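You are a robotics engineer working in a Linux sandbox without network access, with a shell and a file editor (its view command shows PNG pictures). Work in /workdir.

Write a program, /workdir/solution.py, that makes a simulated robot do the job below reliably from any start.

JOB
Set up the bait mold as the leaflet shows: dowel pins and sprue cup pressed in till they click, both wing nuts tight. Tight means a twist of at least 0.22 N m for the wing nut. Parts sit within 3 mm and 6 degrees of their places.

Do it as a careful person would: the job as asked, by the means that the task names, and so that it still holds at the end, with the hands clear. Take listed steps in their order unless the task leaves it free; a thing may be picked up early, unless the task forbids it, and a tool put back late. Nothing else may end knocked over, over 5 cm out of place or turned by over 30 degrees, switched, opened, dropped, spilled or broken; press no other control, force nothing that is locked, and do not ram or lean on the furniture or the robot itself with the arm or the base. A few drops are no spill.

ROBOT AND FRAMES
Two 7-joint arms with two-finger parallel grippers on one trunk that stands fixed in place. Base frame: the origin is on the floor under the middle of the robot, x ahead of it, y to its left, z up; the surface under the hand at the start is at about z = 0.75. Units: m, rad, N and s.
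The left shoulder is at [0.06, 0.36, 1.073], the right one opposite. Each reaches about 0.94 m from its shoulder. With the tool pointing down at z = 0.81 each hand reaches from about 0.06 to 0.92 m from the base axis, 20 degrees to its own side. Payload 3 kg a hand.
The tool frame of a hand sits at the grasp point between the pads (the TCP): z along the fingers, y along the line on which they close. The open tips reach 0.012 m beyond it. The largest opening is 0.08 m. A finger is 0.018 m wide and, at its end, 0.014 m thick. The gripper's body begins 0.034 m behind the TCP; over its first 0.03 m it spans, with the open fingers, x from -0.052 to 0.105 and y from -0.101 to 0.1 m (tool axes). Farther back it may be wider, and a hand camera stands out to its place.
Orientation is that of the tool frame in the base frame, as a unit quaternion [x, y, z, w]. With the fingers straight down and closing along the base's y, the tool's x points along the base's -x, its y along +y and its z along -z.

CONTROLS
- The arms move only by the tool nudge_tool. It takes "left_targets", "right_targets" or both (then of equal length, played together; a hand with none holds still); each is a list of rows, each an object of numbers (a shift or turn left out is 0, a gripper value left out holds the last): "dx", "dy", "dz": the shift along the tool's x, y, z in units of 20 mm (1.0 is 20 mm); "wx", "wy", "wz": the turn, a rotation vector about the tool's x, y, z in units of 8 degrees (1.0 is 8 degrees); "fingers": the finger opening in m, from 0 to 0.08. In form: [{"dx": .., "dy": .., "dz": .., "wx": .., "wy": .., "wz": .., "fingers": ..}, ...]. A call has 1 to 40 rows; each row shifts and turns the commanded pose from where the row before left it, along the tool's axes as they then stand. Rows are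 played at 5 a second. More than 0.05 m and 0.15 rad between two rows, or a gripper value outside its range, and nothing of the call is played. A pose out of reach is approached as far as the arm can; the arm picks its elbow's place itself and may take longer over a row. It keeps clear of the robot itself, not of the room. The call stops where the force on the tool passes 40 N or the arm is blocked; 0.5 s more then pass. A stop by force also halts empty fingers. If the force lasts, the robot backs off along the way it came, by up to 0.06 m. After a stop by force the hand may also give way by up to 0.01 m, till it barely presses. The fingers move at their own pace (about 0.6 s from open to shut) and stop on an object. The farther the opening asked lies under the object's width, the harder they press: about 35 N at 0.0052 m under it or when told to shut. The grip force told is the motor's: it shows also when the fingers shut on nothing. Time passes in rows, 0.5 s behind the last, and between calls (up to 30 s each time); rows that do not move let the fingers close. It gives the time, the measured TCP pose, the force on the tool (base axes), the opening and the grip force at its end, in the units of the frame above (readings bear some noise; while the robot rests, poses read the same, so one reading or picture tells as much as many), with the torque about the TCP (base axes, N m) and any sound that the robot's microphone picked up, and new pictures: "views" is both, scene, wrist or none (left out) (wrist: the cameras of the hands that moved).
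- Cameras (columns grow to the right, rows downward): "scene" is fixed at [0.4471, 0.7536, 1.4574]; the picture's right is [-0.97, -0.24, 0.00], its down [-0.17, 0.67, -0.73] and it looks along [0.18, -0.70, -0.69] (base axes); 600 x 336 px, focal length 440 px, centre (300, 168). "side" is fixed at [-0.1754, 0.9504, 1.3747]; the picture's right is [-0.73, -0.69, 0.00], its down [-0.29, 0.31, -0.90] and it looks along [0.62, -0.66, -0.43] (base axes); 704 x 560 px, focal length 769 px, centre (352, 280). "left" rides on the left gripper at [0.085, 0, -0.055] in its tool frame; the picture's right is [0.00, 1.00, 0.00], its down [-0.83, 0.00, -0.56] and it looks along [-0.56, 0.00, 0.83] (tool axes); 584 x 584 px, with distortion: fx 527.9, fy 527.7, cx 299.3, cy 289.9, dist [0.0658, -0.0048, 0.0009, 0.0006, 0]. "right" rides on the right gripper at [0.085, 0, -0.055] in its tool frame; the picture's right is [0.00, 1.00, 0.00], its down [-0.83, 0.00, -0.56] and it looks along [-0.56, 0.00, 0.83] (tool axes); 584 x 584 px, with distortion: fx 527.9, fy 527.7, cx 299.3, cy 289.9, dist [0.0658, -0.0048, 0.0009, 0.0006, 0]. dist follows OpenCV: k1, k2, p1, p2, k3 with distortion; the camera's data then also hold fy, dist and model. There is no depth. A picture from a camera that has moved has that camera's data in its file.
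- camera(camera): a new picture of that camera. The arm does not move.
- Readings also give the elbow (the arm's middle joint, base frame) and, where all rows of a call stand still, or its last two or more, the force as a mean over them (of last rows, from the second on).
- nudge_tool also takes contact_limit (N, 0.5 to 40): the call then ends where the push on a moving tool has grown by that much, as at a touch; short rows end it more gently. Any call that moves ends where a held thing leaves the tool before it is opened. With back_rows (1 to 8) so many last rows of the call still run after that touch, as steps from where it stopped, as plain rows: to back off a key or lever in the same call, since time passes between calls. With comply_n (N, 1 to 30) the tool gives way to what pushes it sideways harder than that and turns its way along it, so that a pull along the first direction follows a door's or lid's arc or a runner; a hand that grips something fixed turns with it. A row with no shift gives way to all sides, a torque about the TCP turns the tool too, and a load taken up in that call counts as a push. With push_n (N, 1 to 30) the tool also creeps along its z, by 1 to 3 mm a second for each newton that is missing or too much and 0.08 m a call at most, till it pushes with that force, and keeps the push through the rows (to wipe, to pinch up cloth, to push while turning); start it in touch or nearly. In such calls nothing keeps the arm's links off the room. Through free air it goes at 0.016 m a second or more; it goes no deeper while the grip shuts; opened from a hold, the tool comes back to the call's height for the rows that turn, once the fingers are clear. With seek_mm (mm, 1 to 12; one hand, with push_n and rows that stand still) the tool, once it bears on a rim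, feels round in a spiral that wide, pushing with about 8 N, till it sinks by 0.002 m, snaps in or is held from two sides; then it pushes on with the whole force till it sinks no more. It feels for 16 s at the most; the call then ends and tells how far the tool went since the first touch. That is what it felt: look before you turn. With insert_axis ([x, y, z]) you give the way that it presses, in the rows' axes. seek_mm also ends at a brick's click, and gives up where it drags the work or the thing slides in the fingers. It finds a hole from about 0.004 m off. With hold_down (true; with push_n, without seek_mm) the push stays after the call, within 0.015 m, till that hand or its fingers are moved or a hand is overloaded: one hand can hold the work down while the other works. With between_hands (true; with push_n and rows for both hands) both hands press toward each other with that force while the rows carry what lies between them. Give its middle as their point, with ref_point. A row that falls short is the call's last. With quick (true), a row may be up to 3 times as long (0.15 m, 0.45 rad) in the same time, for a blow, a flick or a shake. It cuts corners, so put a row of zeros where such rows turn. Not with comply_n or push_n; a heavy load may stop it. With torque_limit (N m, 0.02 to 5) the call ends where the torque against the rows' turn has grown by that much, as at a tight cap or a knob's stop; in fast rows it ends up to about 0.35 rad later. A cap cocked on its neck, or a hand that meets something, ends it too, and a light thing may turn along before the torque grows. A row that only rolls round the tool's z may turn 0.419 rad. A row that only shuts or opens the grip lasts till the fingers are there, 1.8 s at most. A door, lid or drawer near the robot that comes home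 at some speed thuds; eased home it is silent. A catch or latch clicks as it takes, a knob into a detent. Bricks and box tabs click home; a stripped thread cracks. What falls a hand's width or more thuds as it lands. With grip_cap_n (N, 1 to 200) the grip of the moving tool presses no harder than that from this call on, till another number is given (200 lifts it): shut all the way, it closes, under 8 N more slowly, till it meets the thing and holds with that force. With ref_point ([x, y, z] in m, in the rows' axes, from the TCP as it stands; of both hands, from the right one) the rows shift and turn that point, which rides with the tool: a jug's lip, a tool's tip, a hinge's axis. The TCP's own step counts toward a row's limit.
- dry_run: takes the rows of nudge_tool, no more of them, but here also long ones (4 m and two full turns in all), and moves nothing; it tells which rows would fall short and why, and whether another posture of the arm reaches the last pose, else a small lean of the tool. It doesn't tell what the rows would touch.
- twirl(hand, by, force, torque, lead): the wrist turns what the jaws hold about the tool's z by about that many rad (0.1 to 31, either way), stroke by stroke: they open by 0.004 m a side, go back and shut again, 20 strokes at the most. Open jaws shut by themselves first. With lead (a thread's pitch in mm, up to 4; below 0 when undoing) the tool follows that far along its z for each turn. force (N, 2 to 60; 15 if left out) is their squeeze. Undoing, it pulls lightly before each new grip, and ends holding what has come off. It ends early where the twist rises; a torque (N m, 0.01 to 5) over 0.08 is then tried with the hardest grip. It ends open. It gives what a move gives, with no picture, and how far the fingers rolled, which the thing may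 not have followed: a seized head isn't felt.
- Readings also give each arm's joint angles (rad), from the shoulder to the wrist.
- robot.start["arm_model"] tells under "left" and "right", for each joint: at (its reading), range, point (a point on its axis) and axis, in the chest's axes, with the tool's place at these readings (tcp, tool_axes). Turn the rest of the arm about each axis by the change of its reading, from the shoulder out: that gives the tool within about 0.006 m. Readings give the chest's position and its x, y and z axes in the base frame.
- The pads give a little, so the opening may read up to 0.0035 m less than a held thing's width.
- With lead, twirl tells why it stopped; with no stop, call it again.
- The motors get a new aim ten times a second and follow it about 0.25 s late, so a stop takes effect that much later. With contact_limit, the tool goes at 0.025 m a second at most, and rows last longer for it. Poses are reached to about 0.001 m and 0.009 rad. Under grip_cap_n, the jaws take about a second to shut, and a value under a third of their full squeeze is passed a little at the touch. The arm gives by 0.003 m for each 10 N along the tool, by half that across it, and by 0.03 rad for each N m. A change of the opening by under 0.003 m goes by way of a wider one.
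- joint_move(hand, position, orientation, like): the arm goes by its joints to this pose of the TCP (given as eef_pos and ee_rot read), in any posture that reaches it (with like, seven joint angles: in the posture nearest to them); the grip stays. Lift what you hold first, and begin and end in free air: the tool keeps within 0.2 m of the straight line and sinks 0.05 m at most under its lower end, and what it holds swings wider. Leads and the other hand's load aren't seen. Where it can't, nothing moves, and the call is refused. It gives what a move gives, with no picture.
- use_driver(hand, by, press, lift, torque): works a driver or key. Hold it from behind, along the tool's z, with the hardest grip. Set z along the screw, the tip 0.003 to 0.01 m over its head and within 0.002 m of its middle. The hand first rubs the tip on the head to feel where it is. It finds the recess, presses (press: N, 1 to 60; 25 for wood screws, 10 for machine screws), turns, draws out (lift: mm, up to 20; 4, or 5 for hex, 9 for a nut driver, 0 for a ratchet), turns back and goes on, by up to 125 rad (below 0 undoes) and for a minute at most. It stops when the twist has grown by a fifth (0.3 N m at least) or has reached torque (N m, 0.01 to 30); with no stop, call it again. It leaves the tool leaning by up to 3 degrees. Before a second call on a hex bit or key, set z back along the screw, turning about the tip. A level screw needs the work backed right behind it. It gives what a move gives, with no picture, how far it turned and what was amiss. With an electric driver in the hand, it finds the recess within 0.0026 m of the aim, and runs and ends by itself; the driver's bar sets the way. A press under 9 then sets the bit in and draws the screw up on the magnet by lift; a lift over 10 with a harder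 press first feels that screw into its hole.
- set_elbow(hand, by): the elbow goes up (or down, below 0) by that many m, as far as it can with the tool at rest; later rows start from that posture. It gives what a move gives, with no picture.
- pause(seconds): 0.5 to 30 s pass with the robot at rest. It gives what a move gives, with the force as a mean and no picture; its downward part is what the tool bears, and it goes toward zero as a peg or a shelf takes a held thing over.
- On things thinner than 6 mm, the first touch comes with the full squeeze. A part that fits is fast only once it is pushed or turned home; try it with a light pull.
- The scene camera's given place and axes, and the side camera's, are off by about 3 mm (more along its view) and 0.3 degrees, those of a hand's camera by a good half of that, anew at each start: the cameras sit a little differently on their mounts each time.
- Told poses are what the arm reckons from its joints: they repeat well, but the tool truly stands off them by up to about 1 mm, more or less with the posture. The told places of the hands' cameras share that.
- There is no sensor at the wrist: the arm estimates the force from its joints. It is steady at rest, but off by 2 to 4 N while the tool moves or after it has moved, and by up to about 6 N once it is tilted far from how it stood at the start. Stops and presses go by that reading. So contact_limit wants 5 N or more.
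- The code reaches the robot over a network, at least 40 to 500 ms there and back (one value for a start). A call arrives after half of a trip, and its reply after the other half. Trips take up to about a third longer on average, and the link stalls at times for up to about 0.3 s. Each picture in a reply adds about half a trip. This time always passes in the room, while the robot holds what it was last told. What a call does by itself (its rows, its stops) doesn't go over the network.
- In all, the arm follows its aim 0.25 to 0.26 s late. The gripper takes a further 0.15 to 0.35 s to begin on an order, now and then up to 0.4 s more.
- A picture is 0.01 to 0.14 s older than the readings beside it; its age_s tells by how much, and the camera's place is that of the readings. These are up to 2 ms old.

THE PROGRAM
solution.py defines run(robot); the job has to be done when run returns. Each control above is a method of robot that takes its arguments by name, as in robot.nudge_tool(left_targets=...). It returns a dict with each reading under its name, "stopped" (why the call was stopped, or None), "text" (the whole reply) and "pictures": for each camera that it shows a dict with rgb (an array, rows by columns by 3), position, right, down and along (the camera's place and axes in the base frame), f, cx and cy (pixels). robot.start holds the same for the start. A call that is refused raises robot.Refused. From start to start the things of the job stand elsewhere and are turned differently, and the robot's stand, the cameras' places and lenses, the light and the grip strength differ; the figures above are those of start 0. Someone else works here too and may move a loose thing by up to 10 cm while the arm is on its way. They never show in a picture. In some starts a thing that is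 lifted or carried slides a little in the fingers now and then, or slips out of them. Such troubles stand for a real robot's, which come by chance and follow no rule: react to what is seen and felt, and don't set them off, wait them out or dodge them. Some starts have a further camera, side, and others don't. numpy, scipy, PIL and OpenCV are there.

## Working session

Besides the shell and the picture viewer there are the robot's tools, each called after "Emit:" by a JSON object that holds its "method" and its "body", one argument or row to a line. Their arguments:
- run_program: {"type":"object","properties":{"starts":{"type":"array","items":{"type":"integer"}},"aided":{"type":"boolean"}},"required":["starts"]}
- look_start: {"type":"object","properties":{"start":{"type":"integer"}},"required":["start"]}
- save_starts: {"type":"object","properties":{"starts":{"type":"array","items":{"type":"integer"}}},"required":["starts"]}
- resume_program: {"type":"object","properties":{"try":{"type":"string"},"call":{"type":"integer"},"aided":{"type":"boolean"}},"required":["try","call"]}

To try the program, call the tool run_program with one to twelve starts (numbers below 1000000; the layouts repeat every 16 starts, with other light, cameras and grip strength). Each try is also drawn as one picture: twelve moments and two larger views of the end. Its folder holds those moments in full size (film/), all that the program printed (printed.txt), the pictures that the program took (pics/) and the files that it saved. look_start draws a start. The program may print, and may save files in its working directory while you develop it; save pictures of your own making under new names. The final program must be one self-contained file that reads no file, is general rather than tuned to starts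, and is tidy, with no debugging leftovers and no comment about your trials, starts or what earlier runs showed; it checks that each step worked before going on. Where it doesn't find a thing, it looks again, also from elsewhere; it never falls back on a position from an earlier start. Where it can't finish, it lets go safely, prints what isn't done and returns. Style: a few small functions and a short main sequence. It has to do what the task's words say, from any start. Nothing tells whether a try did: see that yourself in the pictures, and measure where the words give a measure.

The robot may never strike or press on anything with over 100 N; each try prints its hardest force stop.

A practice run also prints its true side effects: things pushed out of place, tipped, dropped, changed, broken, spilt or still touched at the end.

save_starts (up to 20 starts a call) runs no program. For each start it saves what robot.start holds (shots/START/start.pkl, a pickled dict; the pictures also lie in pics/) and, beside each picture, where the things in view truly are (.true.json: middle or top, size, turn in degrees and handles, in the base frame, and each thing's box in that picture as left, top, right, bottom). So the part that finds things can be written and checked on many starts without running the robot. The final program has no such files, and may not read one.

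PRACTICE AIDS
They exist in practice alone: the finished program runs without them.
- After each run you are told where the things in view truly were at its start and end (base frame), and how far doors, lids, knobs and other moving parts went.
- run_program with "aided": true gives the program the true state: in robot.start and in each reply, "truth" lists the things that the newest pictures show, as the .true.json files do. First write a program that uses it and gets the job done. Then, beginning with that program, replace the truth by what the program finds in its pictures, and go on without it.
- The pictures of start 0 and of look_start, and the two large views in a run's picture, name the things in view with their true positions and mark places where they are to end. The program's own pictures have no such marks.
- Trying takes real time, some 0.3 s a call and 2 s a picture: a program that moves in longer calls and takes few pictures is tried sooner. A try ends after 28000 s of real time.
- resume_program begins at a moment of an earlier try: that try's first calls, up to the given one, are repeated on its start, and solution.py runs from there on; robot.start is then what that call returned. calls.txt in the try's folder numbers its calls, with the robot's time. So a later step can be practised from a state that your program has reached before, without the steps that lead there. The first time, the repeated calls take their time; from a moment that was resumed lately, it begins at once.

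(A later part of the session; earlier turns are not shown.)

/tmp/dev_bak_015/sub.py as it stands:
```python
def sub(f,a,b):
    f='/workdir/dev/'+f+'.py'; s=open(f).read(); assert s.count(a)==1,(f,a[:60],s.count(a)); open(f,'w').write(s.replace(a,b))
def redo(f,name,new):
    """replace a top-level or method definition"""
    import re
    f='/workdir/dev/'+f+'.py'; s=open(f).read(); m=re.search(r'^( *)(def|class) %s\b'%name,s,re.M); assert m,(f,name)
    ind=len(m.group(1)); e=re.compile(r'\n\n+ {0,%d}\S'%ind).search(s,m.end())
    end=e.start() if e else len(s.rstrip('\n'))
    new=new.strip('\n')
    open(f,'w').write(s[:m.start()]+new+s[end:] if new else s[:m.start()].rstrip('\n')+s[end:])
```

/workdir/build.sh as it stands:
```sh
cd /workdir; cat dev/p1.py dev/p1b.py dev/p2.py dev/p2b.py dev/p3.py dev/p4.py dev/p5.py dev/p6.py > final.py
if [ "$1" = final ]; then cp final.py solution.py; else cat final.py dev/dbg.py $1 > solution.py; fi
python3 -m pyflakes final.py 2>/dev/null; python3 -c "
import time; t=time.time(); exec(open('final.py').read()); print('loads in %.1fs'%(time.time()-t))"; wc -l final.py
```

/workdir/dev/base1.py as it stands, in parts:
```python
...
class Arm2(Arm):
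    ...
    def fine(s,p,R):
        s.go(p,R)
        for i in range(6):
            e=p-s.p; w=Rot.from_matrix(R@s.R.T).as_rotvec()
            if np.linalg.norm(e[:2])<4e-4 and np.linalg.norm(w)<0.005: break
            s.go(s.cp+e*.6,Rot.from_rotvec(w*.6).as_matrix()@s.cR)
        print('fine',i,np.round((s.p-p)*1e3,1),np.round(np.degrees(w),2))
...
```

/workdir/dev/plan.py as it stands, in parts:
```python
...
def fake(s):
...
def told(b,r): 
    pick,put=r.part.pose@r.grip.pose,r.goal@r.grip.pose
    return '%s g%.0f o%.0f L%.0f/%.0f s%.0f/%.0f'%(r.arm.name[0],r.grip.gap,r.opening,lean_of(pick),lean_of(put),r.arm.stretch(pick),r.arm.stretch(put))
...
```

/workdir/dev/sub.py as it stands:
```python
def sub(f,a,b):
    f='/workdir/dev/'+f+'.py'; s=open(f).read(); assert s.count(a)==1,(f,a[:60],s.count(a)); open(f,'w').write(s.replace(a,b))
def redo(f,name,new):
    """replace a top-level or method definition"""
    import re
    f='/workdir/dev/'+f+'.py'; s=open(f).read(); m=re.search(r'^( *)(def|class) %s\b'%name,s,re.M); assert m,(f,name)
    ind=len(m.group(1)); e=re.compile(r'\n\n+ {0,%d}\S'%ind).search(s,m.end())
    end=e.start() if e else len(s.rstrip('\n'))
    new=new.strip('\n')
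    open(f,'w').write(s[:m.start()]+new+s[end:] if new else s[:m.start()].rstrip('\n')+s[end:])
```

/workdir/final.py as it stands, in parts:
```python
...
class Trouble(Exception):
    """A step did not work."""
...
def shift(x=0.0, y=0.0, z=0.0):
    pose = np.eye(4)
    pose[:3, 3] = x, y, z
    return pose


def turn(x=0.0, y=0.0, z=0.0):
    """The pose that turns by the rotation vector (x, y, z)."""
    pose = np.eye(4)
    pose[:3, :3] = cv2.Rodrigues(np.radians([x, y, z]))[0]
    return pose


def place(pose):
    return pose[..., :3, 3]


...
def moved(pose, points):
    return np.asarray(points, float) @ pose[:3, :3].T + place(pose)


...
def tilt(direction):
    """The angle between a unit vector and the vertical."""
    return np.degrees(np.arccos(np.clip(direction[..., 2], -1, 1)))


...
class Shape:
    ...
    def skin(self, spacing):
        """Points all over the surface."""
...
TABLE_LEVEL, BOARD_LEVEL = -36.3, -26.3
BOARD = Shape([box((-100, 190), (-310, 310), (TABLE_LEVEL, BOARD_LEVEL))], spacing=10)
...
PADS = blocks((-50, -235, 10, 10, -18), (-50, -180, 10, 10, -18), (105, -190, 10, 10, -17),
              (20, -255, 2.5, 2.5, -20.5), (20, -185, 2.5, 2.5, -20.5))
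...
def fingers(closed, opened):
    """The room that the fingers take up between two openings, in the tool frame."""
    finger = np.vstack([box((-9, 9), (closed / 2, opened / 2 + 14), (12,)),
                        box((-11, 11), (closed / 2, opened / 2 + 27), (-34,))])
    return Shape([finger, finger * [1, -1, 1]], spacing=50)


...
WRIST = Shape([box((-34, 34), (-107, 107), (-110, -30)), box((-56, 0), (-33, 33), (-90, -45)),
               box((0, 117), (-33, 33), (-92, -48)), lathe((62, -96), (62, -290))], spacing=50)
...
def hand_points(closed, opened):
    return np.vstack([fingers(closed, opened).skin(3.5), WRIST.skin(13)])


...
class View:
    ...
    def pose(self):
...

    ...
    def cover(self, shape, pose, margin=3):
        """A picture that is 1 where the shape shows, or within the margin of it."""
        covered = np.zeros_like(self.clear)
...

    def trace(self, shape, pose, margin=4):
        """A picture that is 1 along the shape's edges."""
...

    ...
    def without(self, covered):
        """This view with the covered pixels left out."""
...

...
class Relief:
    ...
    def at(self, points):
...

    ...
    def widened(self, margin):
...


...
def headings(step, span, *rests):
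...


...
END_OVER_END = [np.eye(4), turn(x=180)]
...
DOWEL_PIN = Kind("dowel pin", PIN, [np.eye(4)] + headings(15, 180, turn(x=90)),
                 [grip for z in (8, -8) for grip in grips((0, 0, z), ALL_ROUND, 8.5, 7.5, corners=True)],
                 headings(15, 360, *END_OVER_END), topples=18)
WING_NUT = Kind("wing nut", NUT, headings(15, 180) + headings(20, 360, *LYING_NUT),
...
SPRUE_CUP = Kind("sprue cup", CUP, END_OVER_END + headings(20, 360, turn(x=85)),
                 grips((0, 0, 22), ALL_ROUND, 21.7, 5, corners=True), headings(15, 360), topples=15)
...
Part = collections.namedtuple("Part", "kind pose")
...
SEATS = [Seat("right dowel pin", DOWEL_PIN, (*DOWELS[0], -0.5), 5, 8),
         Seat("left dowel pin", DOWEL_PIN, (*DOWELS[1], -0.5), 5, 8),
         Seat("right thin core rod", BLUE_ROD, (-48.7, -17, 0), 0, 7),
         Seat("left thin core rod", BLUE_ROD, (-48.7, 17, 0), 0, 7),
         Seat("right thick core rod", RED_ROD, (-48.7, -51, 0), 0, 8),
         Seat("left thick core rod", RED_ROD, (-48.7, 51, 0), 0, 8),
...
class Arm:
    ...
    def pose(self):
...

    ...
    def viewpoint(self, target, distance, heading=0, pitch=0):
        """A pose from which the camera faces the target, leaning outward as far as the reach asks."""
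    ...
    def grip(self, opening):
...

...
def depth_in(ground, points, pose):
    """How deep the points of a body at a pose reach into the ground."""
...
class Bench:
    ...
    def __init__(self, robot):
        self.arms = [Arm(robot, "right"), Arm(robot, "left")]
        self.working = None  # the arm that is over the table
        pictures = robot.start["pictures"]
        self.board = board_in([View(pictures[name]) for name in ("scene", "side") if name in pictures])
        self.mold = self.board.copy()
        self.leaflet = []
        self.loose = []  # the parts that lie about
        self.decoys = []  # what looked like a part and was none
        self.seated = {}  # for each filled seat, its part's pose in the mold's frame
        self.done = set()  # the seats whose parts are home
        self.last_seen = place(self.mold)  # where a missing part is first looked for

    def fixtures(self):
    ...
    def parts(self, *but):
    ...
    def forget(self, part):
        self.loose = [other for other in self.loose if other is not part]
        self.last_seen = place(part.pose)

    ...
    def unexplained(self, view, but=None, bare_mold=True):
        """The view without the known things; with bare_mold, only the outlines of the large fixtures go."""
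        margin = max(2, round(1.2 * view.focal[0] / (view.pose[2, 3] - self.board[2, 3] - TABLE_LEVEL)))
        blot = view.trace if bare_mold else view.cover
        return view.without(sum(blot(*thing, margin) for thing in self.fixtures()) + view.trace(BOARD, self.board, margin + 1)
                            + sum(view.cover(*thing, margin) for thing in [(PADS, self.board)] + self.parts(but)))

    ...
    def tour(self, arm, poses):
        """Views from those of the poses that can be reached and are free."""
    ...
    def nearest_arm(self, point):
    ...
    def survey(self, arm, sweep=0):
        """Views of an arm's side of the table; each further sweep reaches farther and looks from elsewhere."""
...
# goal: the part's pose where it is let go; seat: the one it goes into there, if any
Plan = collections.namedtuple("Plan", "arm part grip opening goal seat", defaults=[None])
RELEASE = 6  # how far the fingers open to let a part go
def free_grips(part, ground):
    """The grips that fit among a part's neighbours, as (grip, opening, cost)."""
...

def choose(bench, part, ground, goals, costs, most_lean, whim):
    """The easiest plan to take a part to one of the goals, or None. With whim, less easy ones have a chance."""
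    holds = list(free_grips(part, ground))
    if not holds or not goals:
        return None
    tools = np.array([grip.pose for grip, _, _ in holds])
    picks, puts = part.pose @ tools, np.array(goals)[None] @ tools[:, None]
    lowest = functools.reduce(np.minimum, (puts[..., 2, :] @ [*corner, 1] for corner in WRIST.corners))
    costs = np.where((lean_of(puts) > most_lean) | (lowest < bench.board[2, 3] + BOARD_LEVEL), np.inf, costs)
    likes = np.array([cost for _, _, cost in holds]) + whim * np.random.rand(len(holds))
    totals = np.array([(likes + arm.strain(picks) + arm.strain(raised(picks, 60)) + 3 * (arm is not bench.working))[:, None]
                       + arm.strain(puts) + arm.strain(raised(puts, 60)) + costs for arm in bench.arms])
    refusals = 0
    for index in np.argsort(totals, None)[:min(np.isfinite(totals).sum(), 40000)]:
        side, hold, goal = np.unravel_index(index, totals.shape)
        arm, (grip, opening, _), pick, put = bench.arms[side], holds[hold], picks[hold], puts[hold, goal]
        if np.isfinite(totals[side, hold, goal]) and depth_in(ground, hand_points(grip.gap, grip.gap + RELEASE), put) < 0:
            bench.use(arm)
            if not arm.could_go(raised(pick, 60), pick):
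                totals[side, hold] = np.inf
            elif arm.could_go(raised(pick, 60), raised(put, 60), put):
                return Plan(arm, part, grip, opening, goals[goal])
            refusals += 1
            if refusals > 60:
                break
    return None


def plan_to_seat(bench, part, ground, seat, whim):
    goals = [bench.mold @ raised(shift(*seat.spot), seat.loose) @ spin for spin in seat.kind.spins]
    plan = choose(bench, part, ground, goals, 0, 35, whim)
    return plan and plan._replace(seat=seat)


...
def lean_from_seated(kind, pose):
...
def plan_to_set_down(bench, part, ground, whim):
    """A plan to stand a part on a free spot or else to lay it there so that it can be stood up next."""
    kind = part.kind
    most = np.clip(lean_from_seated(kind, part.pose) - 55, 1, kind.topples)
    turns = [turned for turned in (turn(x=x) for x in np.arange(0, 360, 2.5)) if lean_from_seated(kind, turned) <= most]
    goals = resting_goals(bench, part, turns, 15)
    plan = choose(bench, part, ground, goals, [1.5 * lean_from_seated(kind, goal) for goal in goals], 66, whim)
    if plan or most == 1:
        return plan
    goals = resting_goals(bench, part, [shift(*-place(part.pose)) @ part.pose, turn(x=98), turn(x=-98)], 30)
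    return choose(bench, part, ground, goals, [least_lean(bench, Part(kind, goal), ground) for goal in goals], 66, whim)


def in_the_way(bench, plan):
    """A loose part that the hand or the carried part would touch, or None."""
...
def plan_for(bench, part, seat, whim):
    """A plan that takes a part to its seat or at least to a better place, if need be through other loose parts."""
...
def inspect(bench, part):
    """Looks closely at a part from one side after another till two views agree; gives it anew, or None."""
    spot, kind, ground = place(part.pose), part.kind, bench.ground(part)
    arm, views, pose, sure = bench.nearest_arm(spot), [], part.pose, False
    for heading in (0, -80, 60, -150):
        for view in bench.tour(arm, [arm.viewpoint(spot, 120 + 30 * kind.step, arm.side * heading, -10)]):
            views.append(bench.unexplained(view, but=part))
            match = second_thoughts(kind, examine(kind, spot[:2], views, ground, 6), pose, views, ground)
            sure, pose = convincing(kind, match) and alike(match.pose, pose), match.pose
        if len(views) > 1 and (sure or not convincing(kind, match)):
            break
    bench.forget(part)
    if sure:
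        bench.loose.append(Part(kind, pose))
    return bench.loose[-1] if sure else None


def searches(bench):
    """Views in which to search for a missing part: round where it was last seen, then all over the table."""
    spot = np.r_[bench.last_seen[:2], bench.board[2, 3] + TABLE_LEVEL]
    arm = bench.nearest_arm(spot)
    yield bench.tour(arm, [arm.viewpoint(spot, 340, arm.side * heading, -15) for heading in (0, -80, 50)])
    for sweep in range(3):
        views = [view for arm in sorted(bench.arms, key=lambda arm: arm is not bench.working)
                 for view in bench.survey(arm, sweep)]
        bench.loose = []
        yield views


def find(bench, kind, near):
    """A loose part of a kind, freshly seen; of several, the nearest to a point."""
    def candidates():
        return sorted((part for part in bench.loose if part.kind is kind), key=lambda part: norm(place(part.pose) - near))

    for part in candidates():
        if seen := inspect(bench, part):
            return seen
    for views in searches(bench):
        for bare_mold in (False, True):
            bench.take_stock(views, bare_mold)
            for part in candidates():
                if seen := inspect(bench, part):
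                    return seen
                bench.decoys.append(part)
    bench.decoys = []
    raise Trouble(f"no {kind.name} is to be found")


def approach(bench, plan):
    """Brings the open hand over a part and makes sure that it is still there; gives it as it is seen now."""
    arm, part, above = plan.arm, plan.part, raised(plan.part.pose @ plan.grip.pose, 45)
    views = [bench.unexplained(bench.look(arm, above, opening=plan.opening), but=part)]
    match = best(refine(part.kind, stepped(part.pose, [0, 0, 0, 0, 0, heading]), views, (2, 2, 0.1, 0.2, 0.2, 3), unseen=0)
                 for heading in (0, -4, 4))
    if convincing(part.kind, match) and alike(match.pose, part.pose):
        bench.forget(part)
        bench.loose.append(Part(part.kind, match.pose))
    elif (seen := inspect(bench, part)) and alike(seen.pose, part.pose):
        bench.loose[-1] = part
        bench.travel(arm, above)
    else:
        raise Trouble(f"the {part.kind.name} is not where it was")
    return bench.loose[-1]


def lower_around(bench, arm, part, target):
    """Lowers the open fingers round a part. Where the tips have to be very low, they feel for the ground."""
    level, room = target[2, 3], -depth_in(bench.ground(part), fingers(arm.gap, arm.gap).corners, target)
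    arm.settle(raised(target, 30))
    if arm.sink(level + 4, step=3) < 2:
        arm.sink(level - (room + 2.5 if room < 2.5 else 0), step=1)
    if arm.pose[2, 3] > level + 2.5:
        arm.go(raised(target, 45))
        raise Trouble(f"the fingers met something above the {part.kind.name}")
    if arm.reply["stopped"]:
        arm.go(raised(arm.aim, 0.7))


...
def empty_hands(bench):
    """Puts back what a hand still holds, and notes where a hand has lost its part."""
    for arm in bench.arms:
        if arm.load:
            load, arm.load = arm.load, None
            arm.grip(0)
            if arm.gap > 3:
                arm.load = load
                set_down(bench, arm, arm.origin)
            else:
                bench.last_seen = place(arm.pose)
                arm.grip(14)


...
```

View /workdir/v/a.png

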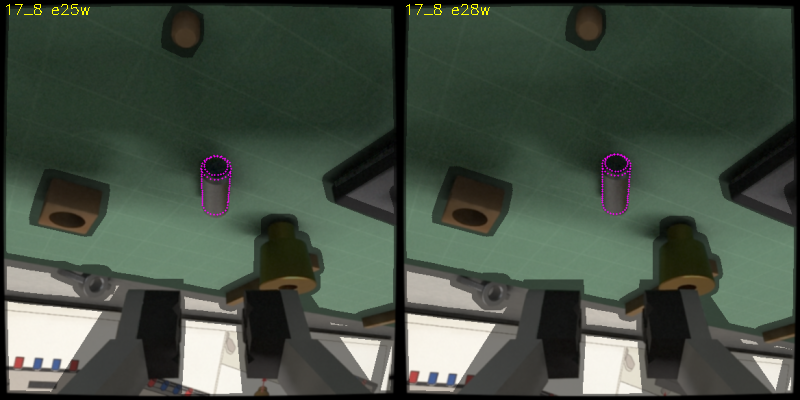

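```bash
cd /workdir && cat > /tmp/e1.py <<'EOF'
exec(open('/workdir/dev/sub.py').read())
sub('p1b','''    return np.vstack([fingers(closed, opened).skin(3.5), WRIST.skin(13)])''',
'''    fine = WRIST.skin(6)
    return np.vstack([fingers(closed, opened).skin(3.5), fine[fine[:, 2] > -60], WRIST.skin(13)])''')
sub('p2b','''headings(15, 360, *END_OVER_END), topples=18)''','''headings(15, 360, *END_OVER_END), topples=13)''')
sub('p4','''        self.last_seen = place(self.mold)  # where a missing part is first looked for''',
'''        self.lost = None  # the spot where a part has just gone missing''')
sub('p4','''        self.loose = [other for other in self.loose if other is not part]
        self.last_seen = place(part.pose)''','''        self.loose = [other for other in self.loose if other is not part]''')
sub('p4','''        return view.without(sum(blot(*thing, margin) for thing in self.fixtures()) + view.trace(BOARD, self.board, margin + 1)
                            + sum(view.cover(*thing, margin) for thing in [(PADS, self.board)] + self.parts(but)))''',
'''        covered = [(PADS, self.board)] + self.leaflet + self.parts(but)
        return view.without(sum(blot(*thing, margin) for thing in self.fixtures()) + view.trace(BOARD, self.board, margin + 1)
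                            + sum(view.cover(*thing, margin) for thing in covered))''')
sub('p5','''def choose(bench, part, ground, goals, costs, most_lean, whim):
    """The easiest plan to take a part to one of the goals, or None. With whim, less easy ones have a chance."""
    holds = list(free_grips(part, ground))
    if not holds or not goals:
        return None
''','''def choose(bench, part, ground, goals, costs, whim, seat=None):
    """The easiest plan to take a part to one of the goals, or None. With whim, less easy ones have a chance."""
    holds = list(free_grips(part, ground))
    if not holds or not goals:
        return None
    most_lean, ground = (35, ground) if seat else (66, ground.widened(4))
''')
sub('p5','return Plan(arm, part, grip, opening, goals[goal])','return Plan(arm, part, grip, opening, goals[goal], seat)')
sub('p5','''Plan = collections.namedtuple("Plan", "arm part grip opening goal seat", defaults=[None])''','''Plan = collections.namedtuple("Plan", "arm part grip opening goal seat")''')
sub('p5','''    plan = choose(bench, part, ground, goals, 0, 35, whim)
    return plan and plan._replace(seat=seat)''','''    return choose(bench, part, ground, goals, 0, whim, seat)''')
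sub('p5','for goal in goals], 66, whim)\n    if plan','for goal in goals], whim)\n    if plan')
sub('p5','for goal in goals], 66, whim)\n','for goal in goals], whim)\n')
redo('p6','searches','''
def searches(bench):
    """Views in which to search for a missing part: round where it was lost, then all over the table."""
    if bench.lost is not None:
        spot, bench.lost = np.r_[bench.lost[:2], bench.board[2, 3] + TABLE_LEVEL], None
        arm = bench.nearest_arm(spot)
        yield bench.tour(arm, [arm.viewpoint(spot, 340, arm.side * heading, -15) for heading in (0, -80, 50)])
    for sweep in range(3):
        views = [view for arm in sorted(bench.arms, key=lambda arm: arm is not bench.working)
                 for view in bench.survey(arm, sweep)]
        bench.loose = []
        yield views
''')
sub('p6','''    for part in candidates():
        if seen := inspect(bench, part):
            return seen
    for views in searches(bench):''','''    if bench.lost is None and candidates():
        part = candidates()[0]
        if seen := inspect(bench, part):
            return seen
        bench.lost = place(part.pose)
    for views in searches(bench):''')
sub('p6','''    else:
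        raise Trouble(f"the {part.kind.name} is not where it was")''','''    else:
        bench.lost = None if seen else place(part.pose)
        raise Trouble(f"the {part.kind.name} is not where it was")''')
sub('p6','''level - (room + 2.5 if room < 2.5 else 0), step=1)''','''level - (room + 2.5 if room < 4.5 else 0), step=1)''')
sub('p6','''            bench.forget(part)
            bench.decoys.append(part)
        arm.grip(plan.opening)''','''            bench.forget(part)
            bench.lost = place(part.pose)
        arm.grip(plan.opening)''')
sub('p6','''                bench.last_seen = place(arm.pose)''','''                bench.lost = place(arm.pose)''')
EOF
python3 /tmp/e1.py && bash build.sh && cat dev/both.sh && python3 -c "
exec(open('final.py').read()); import time; t=time.time(); print(hand_points(8.5,26.5).shape, WRIST.skin(13).shape, time.time()-t)"
```

```text
loads in 1.0s
1467 final.py
export OMP_NUM_THREADS=1 OPENBLAS_NUM_THREADS=1; python3 $1 0 1 2 3 4 5 6 7 > /tmp/a 2>&1 & python3 $1 8 9 10 11 12 13 14 15 > /tmp/b 2>&1; wait; cat /tmp/a /tmp/b
(5054, 3) (2272, 3) 0.14570236206054688
```

```bash
cd /workdir && cat > /tmp/e2.py <<'EOF'
exec(open('/workdir/dev/sub.py').read())
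sub('p6','''            bench.forget(part)
            bench.lost = place(part.pose)
        arm.grip(plan.opening)''','''            bench.forget(part)
            bench.decoys.append(part)
            bench.lost = place(part.pose)
        arm.grip(plan.opening)''')
EOF
python3 /tmp/e2.py && bash build.sh && time bash dev/both.sh dev/plan.py
cat > dev/lying.py <<'EOF'
import sys
exec(open('/workdir/dev/plan.py').read().split("if __name__")[0])
rng=np.random.default_rng(int(sys.argv[1]))
for s in map(int,sys.argv[1:]):
  for kind,rest,h in ((DOWEL_PIN,turn(x=90),4.85),(SPRUE_CUP,turn(x=85),None),(SPRUE_CUP,turn(x=180),None)):
    b=fake(s); old=[p for p in b.loose if p.kind is kind][0]; b.forget(old)
    g=b.ground(); R=turn(z=rng.uniform(0,360))@rest
    while True:
        xy=place(b.mold)[:2]+[rng.uniform(-150,210),rng.uniform(-330,330)]
        sk=moved(R,kind.skin); z=g.at(xy)-sk[:,2].min(); pose=shift(*xy,z)@R
        if g.at(xy)<b.mold[2,3]-25 and depth_in(g.widened(3),kind.skin,pose)<0.5: break
    part=Part(kind,pose); b.loose.append(part); seat=[t for t in SEATS if t.kind is kind][0]; out=['%s t%.0f %s'%(kind.name,tilt(pose[:3,2]),moved(inv(b.mold),place(pose)))]; t=time.time()
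    for _ in range(4):
        try: r=plan_for(b,part,seat,0)
        except Trouble: out.append('NONE'); break
        o=in_the_way(b,r)
        if o:
            r=plan_to_set_down(b,o,b.ground(o),0); out.append('CLEAR %s '%o.kind.name+(told(b,r) if r else 'NONE'))
            if not r: break
            b.forget(o); b.loose.append(Part(o.kind,r.goal))
        elif r.seat: out.append('seat '+told(b,r)); break
        else:
            res=lean_from_seated(seat.kind,r.goal); out.append('STAGE %s res%.0f'%(told(b,r),res))
            b.forget(part); p=r.goal if res>40 else shift(*r.goal[:2,3],b.mold[2,3]-26.3-seat.kind.skin[:,2].min())
            part=Part(part.kind,p); b.loose.append(part)
    print(s,'; '.join(out),'(%.0fs)'%(time.time()-t),flush=True)
EOF
```

```text
loads in 1.0s
1468 final.py
0 nut l g38 o56 L0/0 s541/540
1 top r g50 o68 L11/10 s685/556; nut CLEAR sprue cup r g22 o40 L0/0 s508/651[  92.1 -114.   -26.3]; nut t98 STAGE r g38 o56 L48/31 s436/586 res20 [  58.1 -158.   -23.4]
2 rod CLEAR sprue cup l g22 o40 L0/0 s504/604[ 86.1 136.  -26.3]; nut l g14 o32 L0/0 s468/605; nut r g38 o56 L0/0 s547/658
3 nut r g38 o47 L15/15 s687/518
4 top r g50 o68 L21/20 s693/531; nut t98 STAGE r g38 o56 L28/46 s362/649 res25 [  92.  -114.   -22.8]
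5 nut t98 STAGE r g38 o56 L48/31 s421/571 res20 [  91.9 -114.1  -23.4]
6 
7 top r g50 o68 L15/15 s691/565; cup r g22 o40 L15/15 s683/588
8 pin t90 STAGE l g8 o26 L20/12 s693/614 res82 [ 91.9 114.1 -19.9]; pin t98 STAGE l g8 o26 L17/62 s632/680 res2 [  58.2 -155.9  -13.6]; nut t116 STAGE r g38 o56 L29/29 s712/582 res116 [  58.2 -155.9  -15.4]; nut t116 STAGE l g38 o47 L4/22 s682/565 res98 [ 79.8 184.1 -18. ]; nut t98 STAGE l g38 o56 L28/50 s635/674 res20 [  58.2 -155.9  -23.4]
9 
10 top l g50 o68 L7/5 s684/647
11 pin t0 STAGE r g8 o18 L40/40 s710/611 res0 [  51.7 -220.1  -13.8]; top l g50 o68 L6/5 s696/623
12 nut l g14 o23 L30/30 s443/599
13 nut l g38 o56 L0/0 s569/440
14 
15 
real	2m11.359s
user	3m3.288s
sys	0m0.408s
```

```bash
cd /workdir && time bash dev/both.sh dev/lying.py
```

```text
Still running in the background as job /tmp/bash_jobs.1000/2dcaa4491f87 (pid 4814).
```

```bash
cd /workdir; cat /tmp/bash_jobs.1000/2dcaa4491f87/rc; cat /tmp/a /tmp/b
```

```text
0 dowel pin t90 [ -53.  -302.9  -21.5]; STAGE r g8 o26 L30/55 s490/523 res5; seat r g8 o26 L0/0 s545/584 (3s)
0 sprue cup t85 [142.9 272.4 -17.3]; STAGE l g22 o40 L15/58 s601/614 res13; seat l g22 o40 L0/0 s670/524 (2s)
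0 sprue cup t180 [186.7 208.4   1.7]; STAGE l g22 o40 L0/0 s629/527 res180; STAGE l g22 o40 L0/0 s537/589 res180; STAGE l g22 o40 L0/0 s579/528 res180; STAGE l g22 o40 L0/0 s537/589 res180 (182s)
1 dowel pin t90 [ 158.8 -307.8  -21.5]; STAGE r g8 o18 L29/60 s680/653 res5; seat r g8 o26 L0/0 s641/590 (3s)
1 sprue cup t85 [-86.9 239.7 -17.3]; seat r g22 o31 L50/35 s581/543 (0s)
1 sprue cup t180 [-139.7 -248.    -8.3]; STAGE r g22 o40 L0/0 s408/636 res180; STAGE r g22 o40 L0/0 s636/610 res180; STAGE r g22 o40 L0/0 s610/636 res180; STAGE r g22 o40 L0/0 s636/610 res180 (184s)
2 dowel pin t90 [ 83.   76.1 -21.5]; STAGE l g8 o26 L0/0 s613/593 res90; STAGE l g8 o26 L25/53 s628/654 res13; seat r g8 o26 L0/0 s575/601 (51s)
2 sprue cup t85 [209.1 317.3 -27.3]; STAGE l g22 o40 L15/15 s690/590 res85; seat l g22 o31 L50/35 s634/525 (25s)
2 sprue cup t180 [ 84.2 124.3   1.7]; STAGE l g22 o40 L0/0 s600/647 res180; STAGE r g22 o40 L0/0 s552/581 res180; STAGE r g22 o40 L0/0 s581/552 res180; STAGE r g22 o40 L0/0 s552/581 res180 (186s)
3 dowel pin t90 [186.2 -93.9 -21.5]; STAGE r g8 o18 L20/12 s673/641 res82; STAGE r g8 o26 L17/58 s648/615 res8; seat r g8 o26 L0/0 s584/578 (51s)
3 sprue cup t85 [ 170.4 -180.2  -17.3]; seat r g22 o31 L50/35 s682/544 (0s)
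3 sprue cup t180 [-119.7  219.6   -8.3]; STAGE r g22 o40 L0/0 s654/625 res180; STAGE r g22 o40 L0/0 s625/583 res180; STAGE r g22 o40 L0/0 s583/625 res180; STAGE r g22 o40 L0/0 s625/583 res180 (180s)
4 dowel pin t90 [-63.8 248.5 -21.5]; STAGE l g8 o26 L50/33 s442/620 res8; seat l g8 o26 L20/20 s615/698 (2s)
4 sprue cup t85 [ -29.  -230.8  -17.3]; CLEAR dowel pin r g8 o26 L0/0 s578/651; seat r g22 o40 L50/35 s614/537 (2s)
4 sprue cup t180 [-131.3  -63.    -8.3]; STAGE r g22 o40 L0/0 s451/647 res180; STAGE r g22 o40 L0/0 s647/611 res180; STAGE r g22 o40 L0/0 s611/647 res180; STAGE r g22 o40 L0/0 s647/611 res180 (184s)
5 dowel pin t90 [-78.  291.8 -21.5]; STAGE l g8 o26 L30/55 s270/604 res5; seat l g8 o26 L0/0 s481/521 (2s)
5 sprue cup t85 [208.4 296.2 -27.3]; STAGE l g22 o31 L29/55 s670/658 res5; seat l g22 o40 L0/0 s632/479 (1s)
8 dowel pin t90 [133.6 244.3 -21.5]; STAGE l g8 o26 L0/8 s624/599 res82; STAGE l g8 o26 L17/62 s632/680 res2; seat r g8 o26 L0/0 s622/626 (52s)
8 sprue cup t85 [ -62.9 -160.4  -17.3]; STAGE l g22 o40 L10/63 s586/697 res13; seat l g22 o40 L0/0 s586/569 (2s)
8 sprue cup t180 [-80.4 207.    1.7]; STAGE l g22 o40 L0/0 s427/592 res180; STAGE l g22 o40 L0/0 s583/613 res180; STAGE l g22 o40 L0/0 s613/583 res180; STAGE l g22 o40 L0/0 s583/613 res180 (180s)
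9 dowel pin t90 [-57.9  59.9 -21.5]; NONE (96s)
9 sprue cup t85 [ 82.6 271.6 -17.3]; STAGE l g22 o31 L33/53 s500/631 res2; seat l g22 o40 L0/0 s548/572 (1s)
9 sprue cup t180 [-143.8 -210.3   -8.3]; STAGE l g22 o40 L0/0 s612/554 res180; STAGE l g22 o40 L0/0 s546/613 res180; STAGE l g22 o40 L0/0 s613/546 res180; STAGE l g22 o40 L0/0 s546/613 res180 (182s)
10 dowel pin t90 [ -31.8 -266.5  -21.5]; STAGE r g8 o18 L0/8 s514/573 res82; seat r g8 o26 L52/30 s645/593 (49s)
10 sprue cup t85 [ 161.7 -296.   -17.3]; STAGE r g22 o40 L15/15 s691/615 res85; seat r g22 o31 L50/35 s648/589 (26s)
10 sprue cup t180 [  76.6 -270.6    1.7]; STAGE r g22 o40 L0/0 s623/572 res180; STAGE r g22 o40 L0/0 s581/618 res180; STAGE r g22 o40 L0/0 s609/570 res180; STAGE r g22 o40 L0/0 s581/618 res180 (178s)
11 dowel pin t90 [ -57.9 -287.1  -21.5]; STAGE r g8 o26 L30/55 s566/579 res5; seat r g8 o26 L0/0 s623/645 (2s)
11 sprue cup t85 [ -35.4 -144.   -17.3]; STAGE r g22 o40 L0/0 s582/617 res85; seat r g22 o40 L50/35 s576/610 (25s)
11 sprue cup t180 [ 66.5 104.6   1.7]; STAGE l g22 o40 L0/0 s649/690 res180; STAGE r g22 o40 L0/0 s589/619 res180; STAGE r g22 o40 L0/0 s619/589 res180; STAGE r g22 o40 L0/0 s589/619 res180 (181s)
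12 dowel pin t90 [ -72.5 -230.3  -21.5]; STAGE l g8 o18 L0/8 s645/576 res82; STAGE l g8 o26 L17/58 s618/653 res8; seat r g8 o26 L0/0 s575/601 (50s)
12 sprue cup t85 [ -27.6 -217.7  -17.3]; seat r g22 o40 L50/35 s670/566 (0s)cat: /tmp/bash_jobs.1000/2dcaa4491f87/rc: No such file or directory
```

```bash
cd /workdir && kill -- -$(cat /tmp/bash_jobs.1000/2dcaa4491f87/pid) 2>/dev/null; cat > /tmp/e3.py <<'EOF'
exec(open('/workdir/dev/sub.py').read())
sub('p5','''[shift(*-place(part.pose)) @ part.pose, turn(x=98), turn(x=-98)], 30)''','''[shift(*-place(part.pose)) @ part.pose, *(turn(x=x) for x in (98, -98, 125))], 30)''')
EOF
python3 /tmp/e3.py && bash build.sh
```

```text
loads in 1.1s
1468 final.py
```

Emit:
{"method": "run_program", "body": {
  "starts": [1,3,4,5,6,7],
  "aided": true
}}

```text
start 1: the program ran to its end; ended at 1087 s after 458 calls; force stops 0; side effects: none; picture: runs/018_start1/film.png
truly, at the start (base frame, m): thick core rod middle [0.688, 0.134, 0.777], turned -90.0 degrees; thin core rod middle [0.688, 0.178, 0.776], turned -90.0 degrees; thin core rod middle [0.688, 0.046, 0.776], turned -90.0 degrees; thick core rod middle [0.688, 0.09, 0.777], turned -90.0 degrees; mold top middle [0.828, -0.1, 0.786], turned -90.0 degrees; dowel pin middle [0.613, -0.291, 0.772], turned -112.0 degrees; dowel pin middle [0.789, -0.376, 0.772], turned 75.0 degrees; wing nut middle [0.566, -0.052, 0.757], turned 108.0 degrees; wing nut middle [0.569, -0.153, 0.761], turned 87.0 degrees; sprue cup middle [0.579, -0.083, 0.764], turned -143.0 degrees; bait mold middle [0.691, -0.1, 0.786], turned -90.0 degrees; mold work board middle [0.733, -0.1, 0.762], turned -90.0 degrees
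truly, at the end (base frame, m): thick core rod middle [0.668, -0.049, 0.786], turned -90.0 degrees; thin core rod middle [0.668, -0.083, 0.786], turned -89.0 degrees; thin core rod middle [0.668, -0.117, 0.786], turned -91.0 degrees; thick core rod middle [0.668, -0.151, 0.786], turned -90.0 degrees; mold top middle [0.688, -0.1, 0.804], turned -90.0 degrees; dowel pin middle [0.711, -0.18, 0.785], turned -89.0 degrees; dowel pin middle [0.711, -0.02, 0.786], turned 107.0 degrees; wing nut middle [0.68, -0.02, 0.811], turned -120.0 degrees; wing nut middle [0.68, -0.18, 0.811], turned 116.0 degrees; sprue cup middle [0.712, -0.1, 0.804], turned 22.0 degrees
left thin core rod: the left thin core rod does not lie in its groove
left wing nut: the sprue cup is not where it was
The mold is set up.
clock 1087.1 calls 458 pics 91

start 3: the program ran to its end; ended at 508 s after 203 calls; force stops 0; side effects: none; picture: runs/018_start3/film.png
truly, at the start (base frame, m): thick core rod middle [0.638, 0.234, 0.777], turned -90.0 degrees; thin core rod middle [0.638, 0.278, 0.776], turned -90.0 degrees; thin core rod middle [0.638, 0.146, 0.776], turned -90.0 degrees; thick core rod middle [0.638, 0.19, 0.777], turned -90.0 degrees; mold top middle [0.731, -0.324, 0.777], turned -135.0 degrees; dowel pin middle [0.517, -0.182, 0.762], turned 162.0 degrees; dowel pin middle [0.776, -0.133, 0.772], turned 40.0 degrees; wing nut middle [0.558, -0.299, 0.771], turned 5.0 degrees; wing nut middle [0.846, -0.145, 0.761], turned -86.0 degrees; sprue cup middle [0.529, -0.071, 0.764], turned -105.0 degrees; bait mold middle [0.641, 0.0, 0.786], turned -90.0 degrees; mold work board middle [0.683, 0.0, 0.762], turned -90.0 degrees
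truly, at the end (base frame, m): thick core rod middle [0.638, 0.234, 0.777], turned -90.0 degrees; thin core rod middle [0.618, 0.017, 0.786], turned -90.0 degrees; thin core rod middle [0.618, -0.017, 0.786], turned -91.0 degrees; thick core rod middle [0.618, -0.051, 0.786], turned -89.0 degrees; mold top middle [0.731, -0.324, 0.777], turned -135.0 degrees; dowel pin middle [0.661, 0.08, 0.785], turned -115.0 degrees; dowel pin middle [0.661, -0.08, 0.785], turned 72.0 degrees; wing nut middle [0.558, -0.299, 0.771], turned 5.0 degrees; wing nut middle [0.846, -0.145, 0.761], turned -86.0 degrees; sprue cup middle [0.529, -0.071, 0.764], turned -105.0 degrees
left dowel pin: the dowel pin slipped out of the fingers
right thick core rod: the right thin core rod does not lie in its groove
right thin core rod: there is no way to take hold of the thin core rod
right thin core rod: there is no way to take hold of the thin core rod
right thin core rod: there is no way to take hold of the thin core rod
right thin core rod: there is no way to take hold of the thin core rod
right thin core rod: there is no way to take hold of the thin core rod
right thin core rod: there is no way to take hold of the thin core rod
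right thin core rod: there is no way to take hold of the thin core rod
right thin core rod: there is no way to take hold of the thin core rod
Stopped: gave up on the right thin core rod
Not done: right thin core rod, right thick core rod, left thick core rod, mold top, right wing nut, left wing nut, sprue cup
clock 507.7 calls 203 pics 70

start 4: the program ran to its end; ended at 859 s after 248 calls; force stops 0; side effects: none; picture: runs/018_start4/film.png
truly, at the start (base frame, m): thick core rod middle [0.688, 0.134, 0.777], turned -90.0 degrees; thin core rod middle [0.688, 0.178, 0.776], turned -90.0 degrees; thin core rod middle [0.688, 0.046, 0.776], turned -90.0 degrees; thick core rod middle [0.688, 0.09, 0.777], turned -90.0 degrees; mold top middle [0.849, -0.053, 0.784], turned -91.0 degrees; dowel pin middle [0.716, -0.423, 0.762], turned -122.0 degrees; dowel pin middle [0.572, -0.065, 0.762], turned 156.0 degrees; wing nut middle [0.559, -0.379, 0.757], turned 93.0 degrees; wing nut middle [0.819, -0.269, 0.771], turned 137.0 degrees; sprue cup middle [0.788, -0.365, 0.774], turned 98.0 degrees; bait mold middle [0.691, -0.1, 0.786], turned -90.0 degrees; mold work board middle [0.733, -0.1, 0.762], turned -90.0 degrees
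truly, at the end (base frame, m): thick core rod middle [0.688, 0.134, 0.777], turned -90.0 degrees; thin core rod middle [0.668, -0.083, 0.786], turned -90.0 degrees; thin core rod middle [0.668, -0.117, 0.786], turned -91.0 degrees; thick core rod middle [0.668, -0.151, 0.786], turned -90.0 degrees; mold top middle [0.849, -0.053, 0.784], turned -91.0 degrees; dowel pin middle [0.711, -0.02, 0.785], turned -58.0 degrees; dowel pin middle [0.711, -0.18, 0.785], turned 115.0 degrees; wing nut middle [0.559, -0.379, 0.757], turned 93.0 degrees; wing nut middle [0.819, -0.269, 0.771], turned 137.0 degrees; sprue cup middle [0.788, -0.365, 0.774], turned 98.0 degrees
right thin core rod: the right thin core rod does not lie in its groove
right thin core rod: the right thin core rod does not lie in its groove
right thin core rod: the right thin core rod does not lie in its groove
left thin core rod: the left thin core rod does not lie in its groove
right thick core rod: the right thick core rod does not lie in its groove
right thick core rod: there is no way to take hold of the thick core rod
right thick core rod: there is no way to take hold of the thick core rod
right thick core rod: there is no way to take hold of the thick core rod
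right thick core rod: there is no way to take hold of the thick core rod
right thick core rod: there is no way to take hold of the thick core rod
right thick core rod: there is no way to take hold of the thick core rod
right thick core rod: the thick core rod is not where it was
Stopped: gave up on the right thick core rod
Not done: right thick core rod, left thick core rod, mold top, right wing nut, left wing nut, sprue cup
clock 858.8 calls 248 pics 102

start 5: the program ran to its end; ended at 1827 s after 594 calls; force stops 0; side effects: none; picture: runs/018_start5/film.png
truly, at the start (base frame, m): thick core rod middle [0.538, 0.334, 0.777], turned -90.0 degrees; thin core rod middle [0.538, 0.378, 0.776], turned -90.0 degrees; thin core rod middle [0.538, 0.246, 0.776], turned -90.0 degrees; thick core rod middle [0.538, 0.29, 0.777], turned -90.0 degrees; mold top middle [0.687, 0.123, 0.786], turned -84.0 degrees; dowel pin middle [0.609, 0.242, 0.772], turned -118.0 degrees; dowel pin middle [0.424, 0.092, 0.762], turned -24.0 degrees; wing nut middle [0.457, -0.004, 0.771], turned 123.0 degrees; wing nut middle [0.54, -0.236, 0.757], turned -179.0 degrees; sprue cup middle [0.587, -0.131, 0.774], turned 143.0 degrees; bait mold middle [0.541, 0.1, 0.786], turned -90.0 degrees; mold work board middle [0.583, 0.1, 0.762], turned -90.0 degrees; leaflet middle [0.892, 0.218, 0.883], turned -101.0 degrees
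truly, at the end (base frame, m): thick core rod middle [0.518, 0.048, 0.786], turned -90.0 degrees; thin core rod middle [0.519, 0.116, 0.786], turned -89.0 degrees; thin core rod middle [0.519, 0.083, 0.786], turned -91.0 degrees; thick core rod middle [0.518, 0.151, 0.786], turned -90.0 degrees; mold top middle [0.538, 0.099, 0.804], turned -90.0 degrees; dowel pin middle [0.561, 0.18, 0.785], turned -149.0 degrees; dowel pin middle [0.561, 0.02, 0.785], turned -13.0 degrees; wing nut middle [0.53, 0.02, 0.811], turned 155.0 degrees; wing nut middle [0.53, 0.18, 0.811], turned 85.0 degrees; sprue cup middle [0.562, 0.099, 0.804], turned 82.0 degrees
right thick core rod: the right thin core rod does not lie in its groove
right thin core rod: there is no way to take hold of the thin core rod
right thin core rod: there is no way to take hold of the thin core rod
left wing nut: the fingers did not close on the wing nut
left wing nut: no wing nut is to be found
left wing nut: the wing nut slipped out of the fingers
sprue cup: the sprue cup slipped out of the fingers
The mold is set up.
clock 1826.6 calls 594 pics 178

start 6: the program ran to its end; ended at 1033 s after 446 calls; force stops 0; side effects: none; picture: runs/018_start6/film.png
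truly, at the start (base frame, m): thick core rod middle [0.588, 0.334, 0.777], turned -90.0 degrees; thin core rod middle [0.588, 0.378, 0.776], turned -90.0 degrees; thin core rod middle [0.588, 0.246, 0.776], turned -90.0 degrees; thick core rod middle [0.588, 0.29, 0.777], turned -90.0 degrees; mold top middle [0.728, 0.1, 0.786], turned -90.0 degrees; dowel pin middle [0.801, -0.062, 0.762], turned -124.0 degrees; dowel pin middle [0.483, 0.169, 0.762], turned 100.0 degrees; wing nut middle [0.639, -0.114, 0.771], turned -95.0 degrees; wing nut middle [0.445, -0.052, 0.761], turned -43.0 degrees; sprue cup middle [0.455, 0.098, 0.764], turned -177.0 degrees; bait mold middle [0.591, 0.1, 0.786], turned -90.0 degrees; mold work board middle [0.633, 0.1, 0.762], turned -90.0 degrees; leaflet middle [0.945, 0.145, 0.883], turned -82.0 degrees
truly, at the end (base frame, m): thick core rod middle [0.568, 0.152, 0.786], turned -90.0 degrees; thin core rod middle [0.568, 0.117, 0.786], turned -89.0 degrees; thin core rod middle [0.569, 0.084, 0.786], turned -91.0 degrees; thick core rod middle [0.568, 0.05, 0.786], turned -90.0 degrees; mold top middle [0.588, 0.101, 0.804], turned -90.0 degrees; dowel pin middle [0.611, 0.181, 0.785], turned -110.0 degrees; dowel pin middle [0.611, 0.021, 0.785], turned 74.0 degrees; wing nut middle [0.58, 0.021, 0.811], turned -144.0 degrees; wing nut middle [0.58, 0.181, 0.811], turned -96.0 degrees; sprue cup middle [0.612, 0.101, 0.804], turned -142.0 degrees
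right thick core rod: the right thin core rod does not lie in its groove
right thin core rod: there is no way to take hold of the thin core rod
right thin core rod: there is no way to take hold of the thin core rod
right thin core rod: there is no way to take hold of the thin core rod
right thin core rod: there is no way to take hold of the thin core rod
The mold is set up.
clock 1032.4 calls 446 pics 88

start 7: the program ran to its end; ended at 1056 s after 485 calls; force stops 0; side effects: none; picture: runs/018_start7/film.png
truly, at the start (base frame, m): thick core rod middle [0.688, 0.184, 0.777], turned -90.0 degrees; thin core rod middle [0.688, 0.228, 0.776], turned -90.0 degrees; thin core rod middle [0.688, 0.096, 0.776], turned -90.0 degrees; thick core rod middle [0.688, 0.14, 0.777], turned -90.0 degrees; mold top middle [0.828, -0.05, 0.786], turned -90.0 degrees; dowel pin middle [0.595, -0.003, 0.772], turned 126.0 degrees; dowel pin middle [0.689, -0.347, 0.772], turned 157.0 degrees; wing nut middle [0.771, -0.273, 0.771], turned -147.0 degrees; wing nut middle [0.829, -0.286, 0.771], turned 42.0 degrees; sprue cup middle [0.864, -0.233, 0.774], turned 4.0 degrees; bait mold middle [0.691, -0.05, 0.786], turned -90.0 degrees; mold work board middle [0.733, -0.05, 0.762], turned -90.0 degrees
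truly, at the end (base frame, m): thick core rod middle [0.666, 0.001, 0.786], turned -90.0 degrees; thin core rod middle [0.666, -0.034, 0.786], turned -90.0 degrees; thin core rod middle [0.666, -0.068, 0.786], turned -90.0 degrees; thick core rod middle [0.667, -0.101, 0.786], turned -90.0 degrees; mold top middle [0.686, -0.051, 0.804], turned -90.0 degrees; dowel pin middle [0.71, -0.131, 0.786], turned 95.0 degrees; dowel pin middle [0.709, 0.029, 0.786], turned -148.0 degrees; wing nut middle [0.679, -0.131, 0.811], turned -164.0 degrees; wing nut middle [0.678, 0.029, 0.811], turned 40.0 degrees; sprue cup middle [0.71, -0.051, 0.804], turned 26.0 degrees
mold top: the mold top does not go in
The mold is set up.
clock 1056.2 calls 485 pics 78
```

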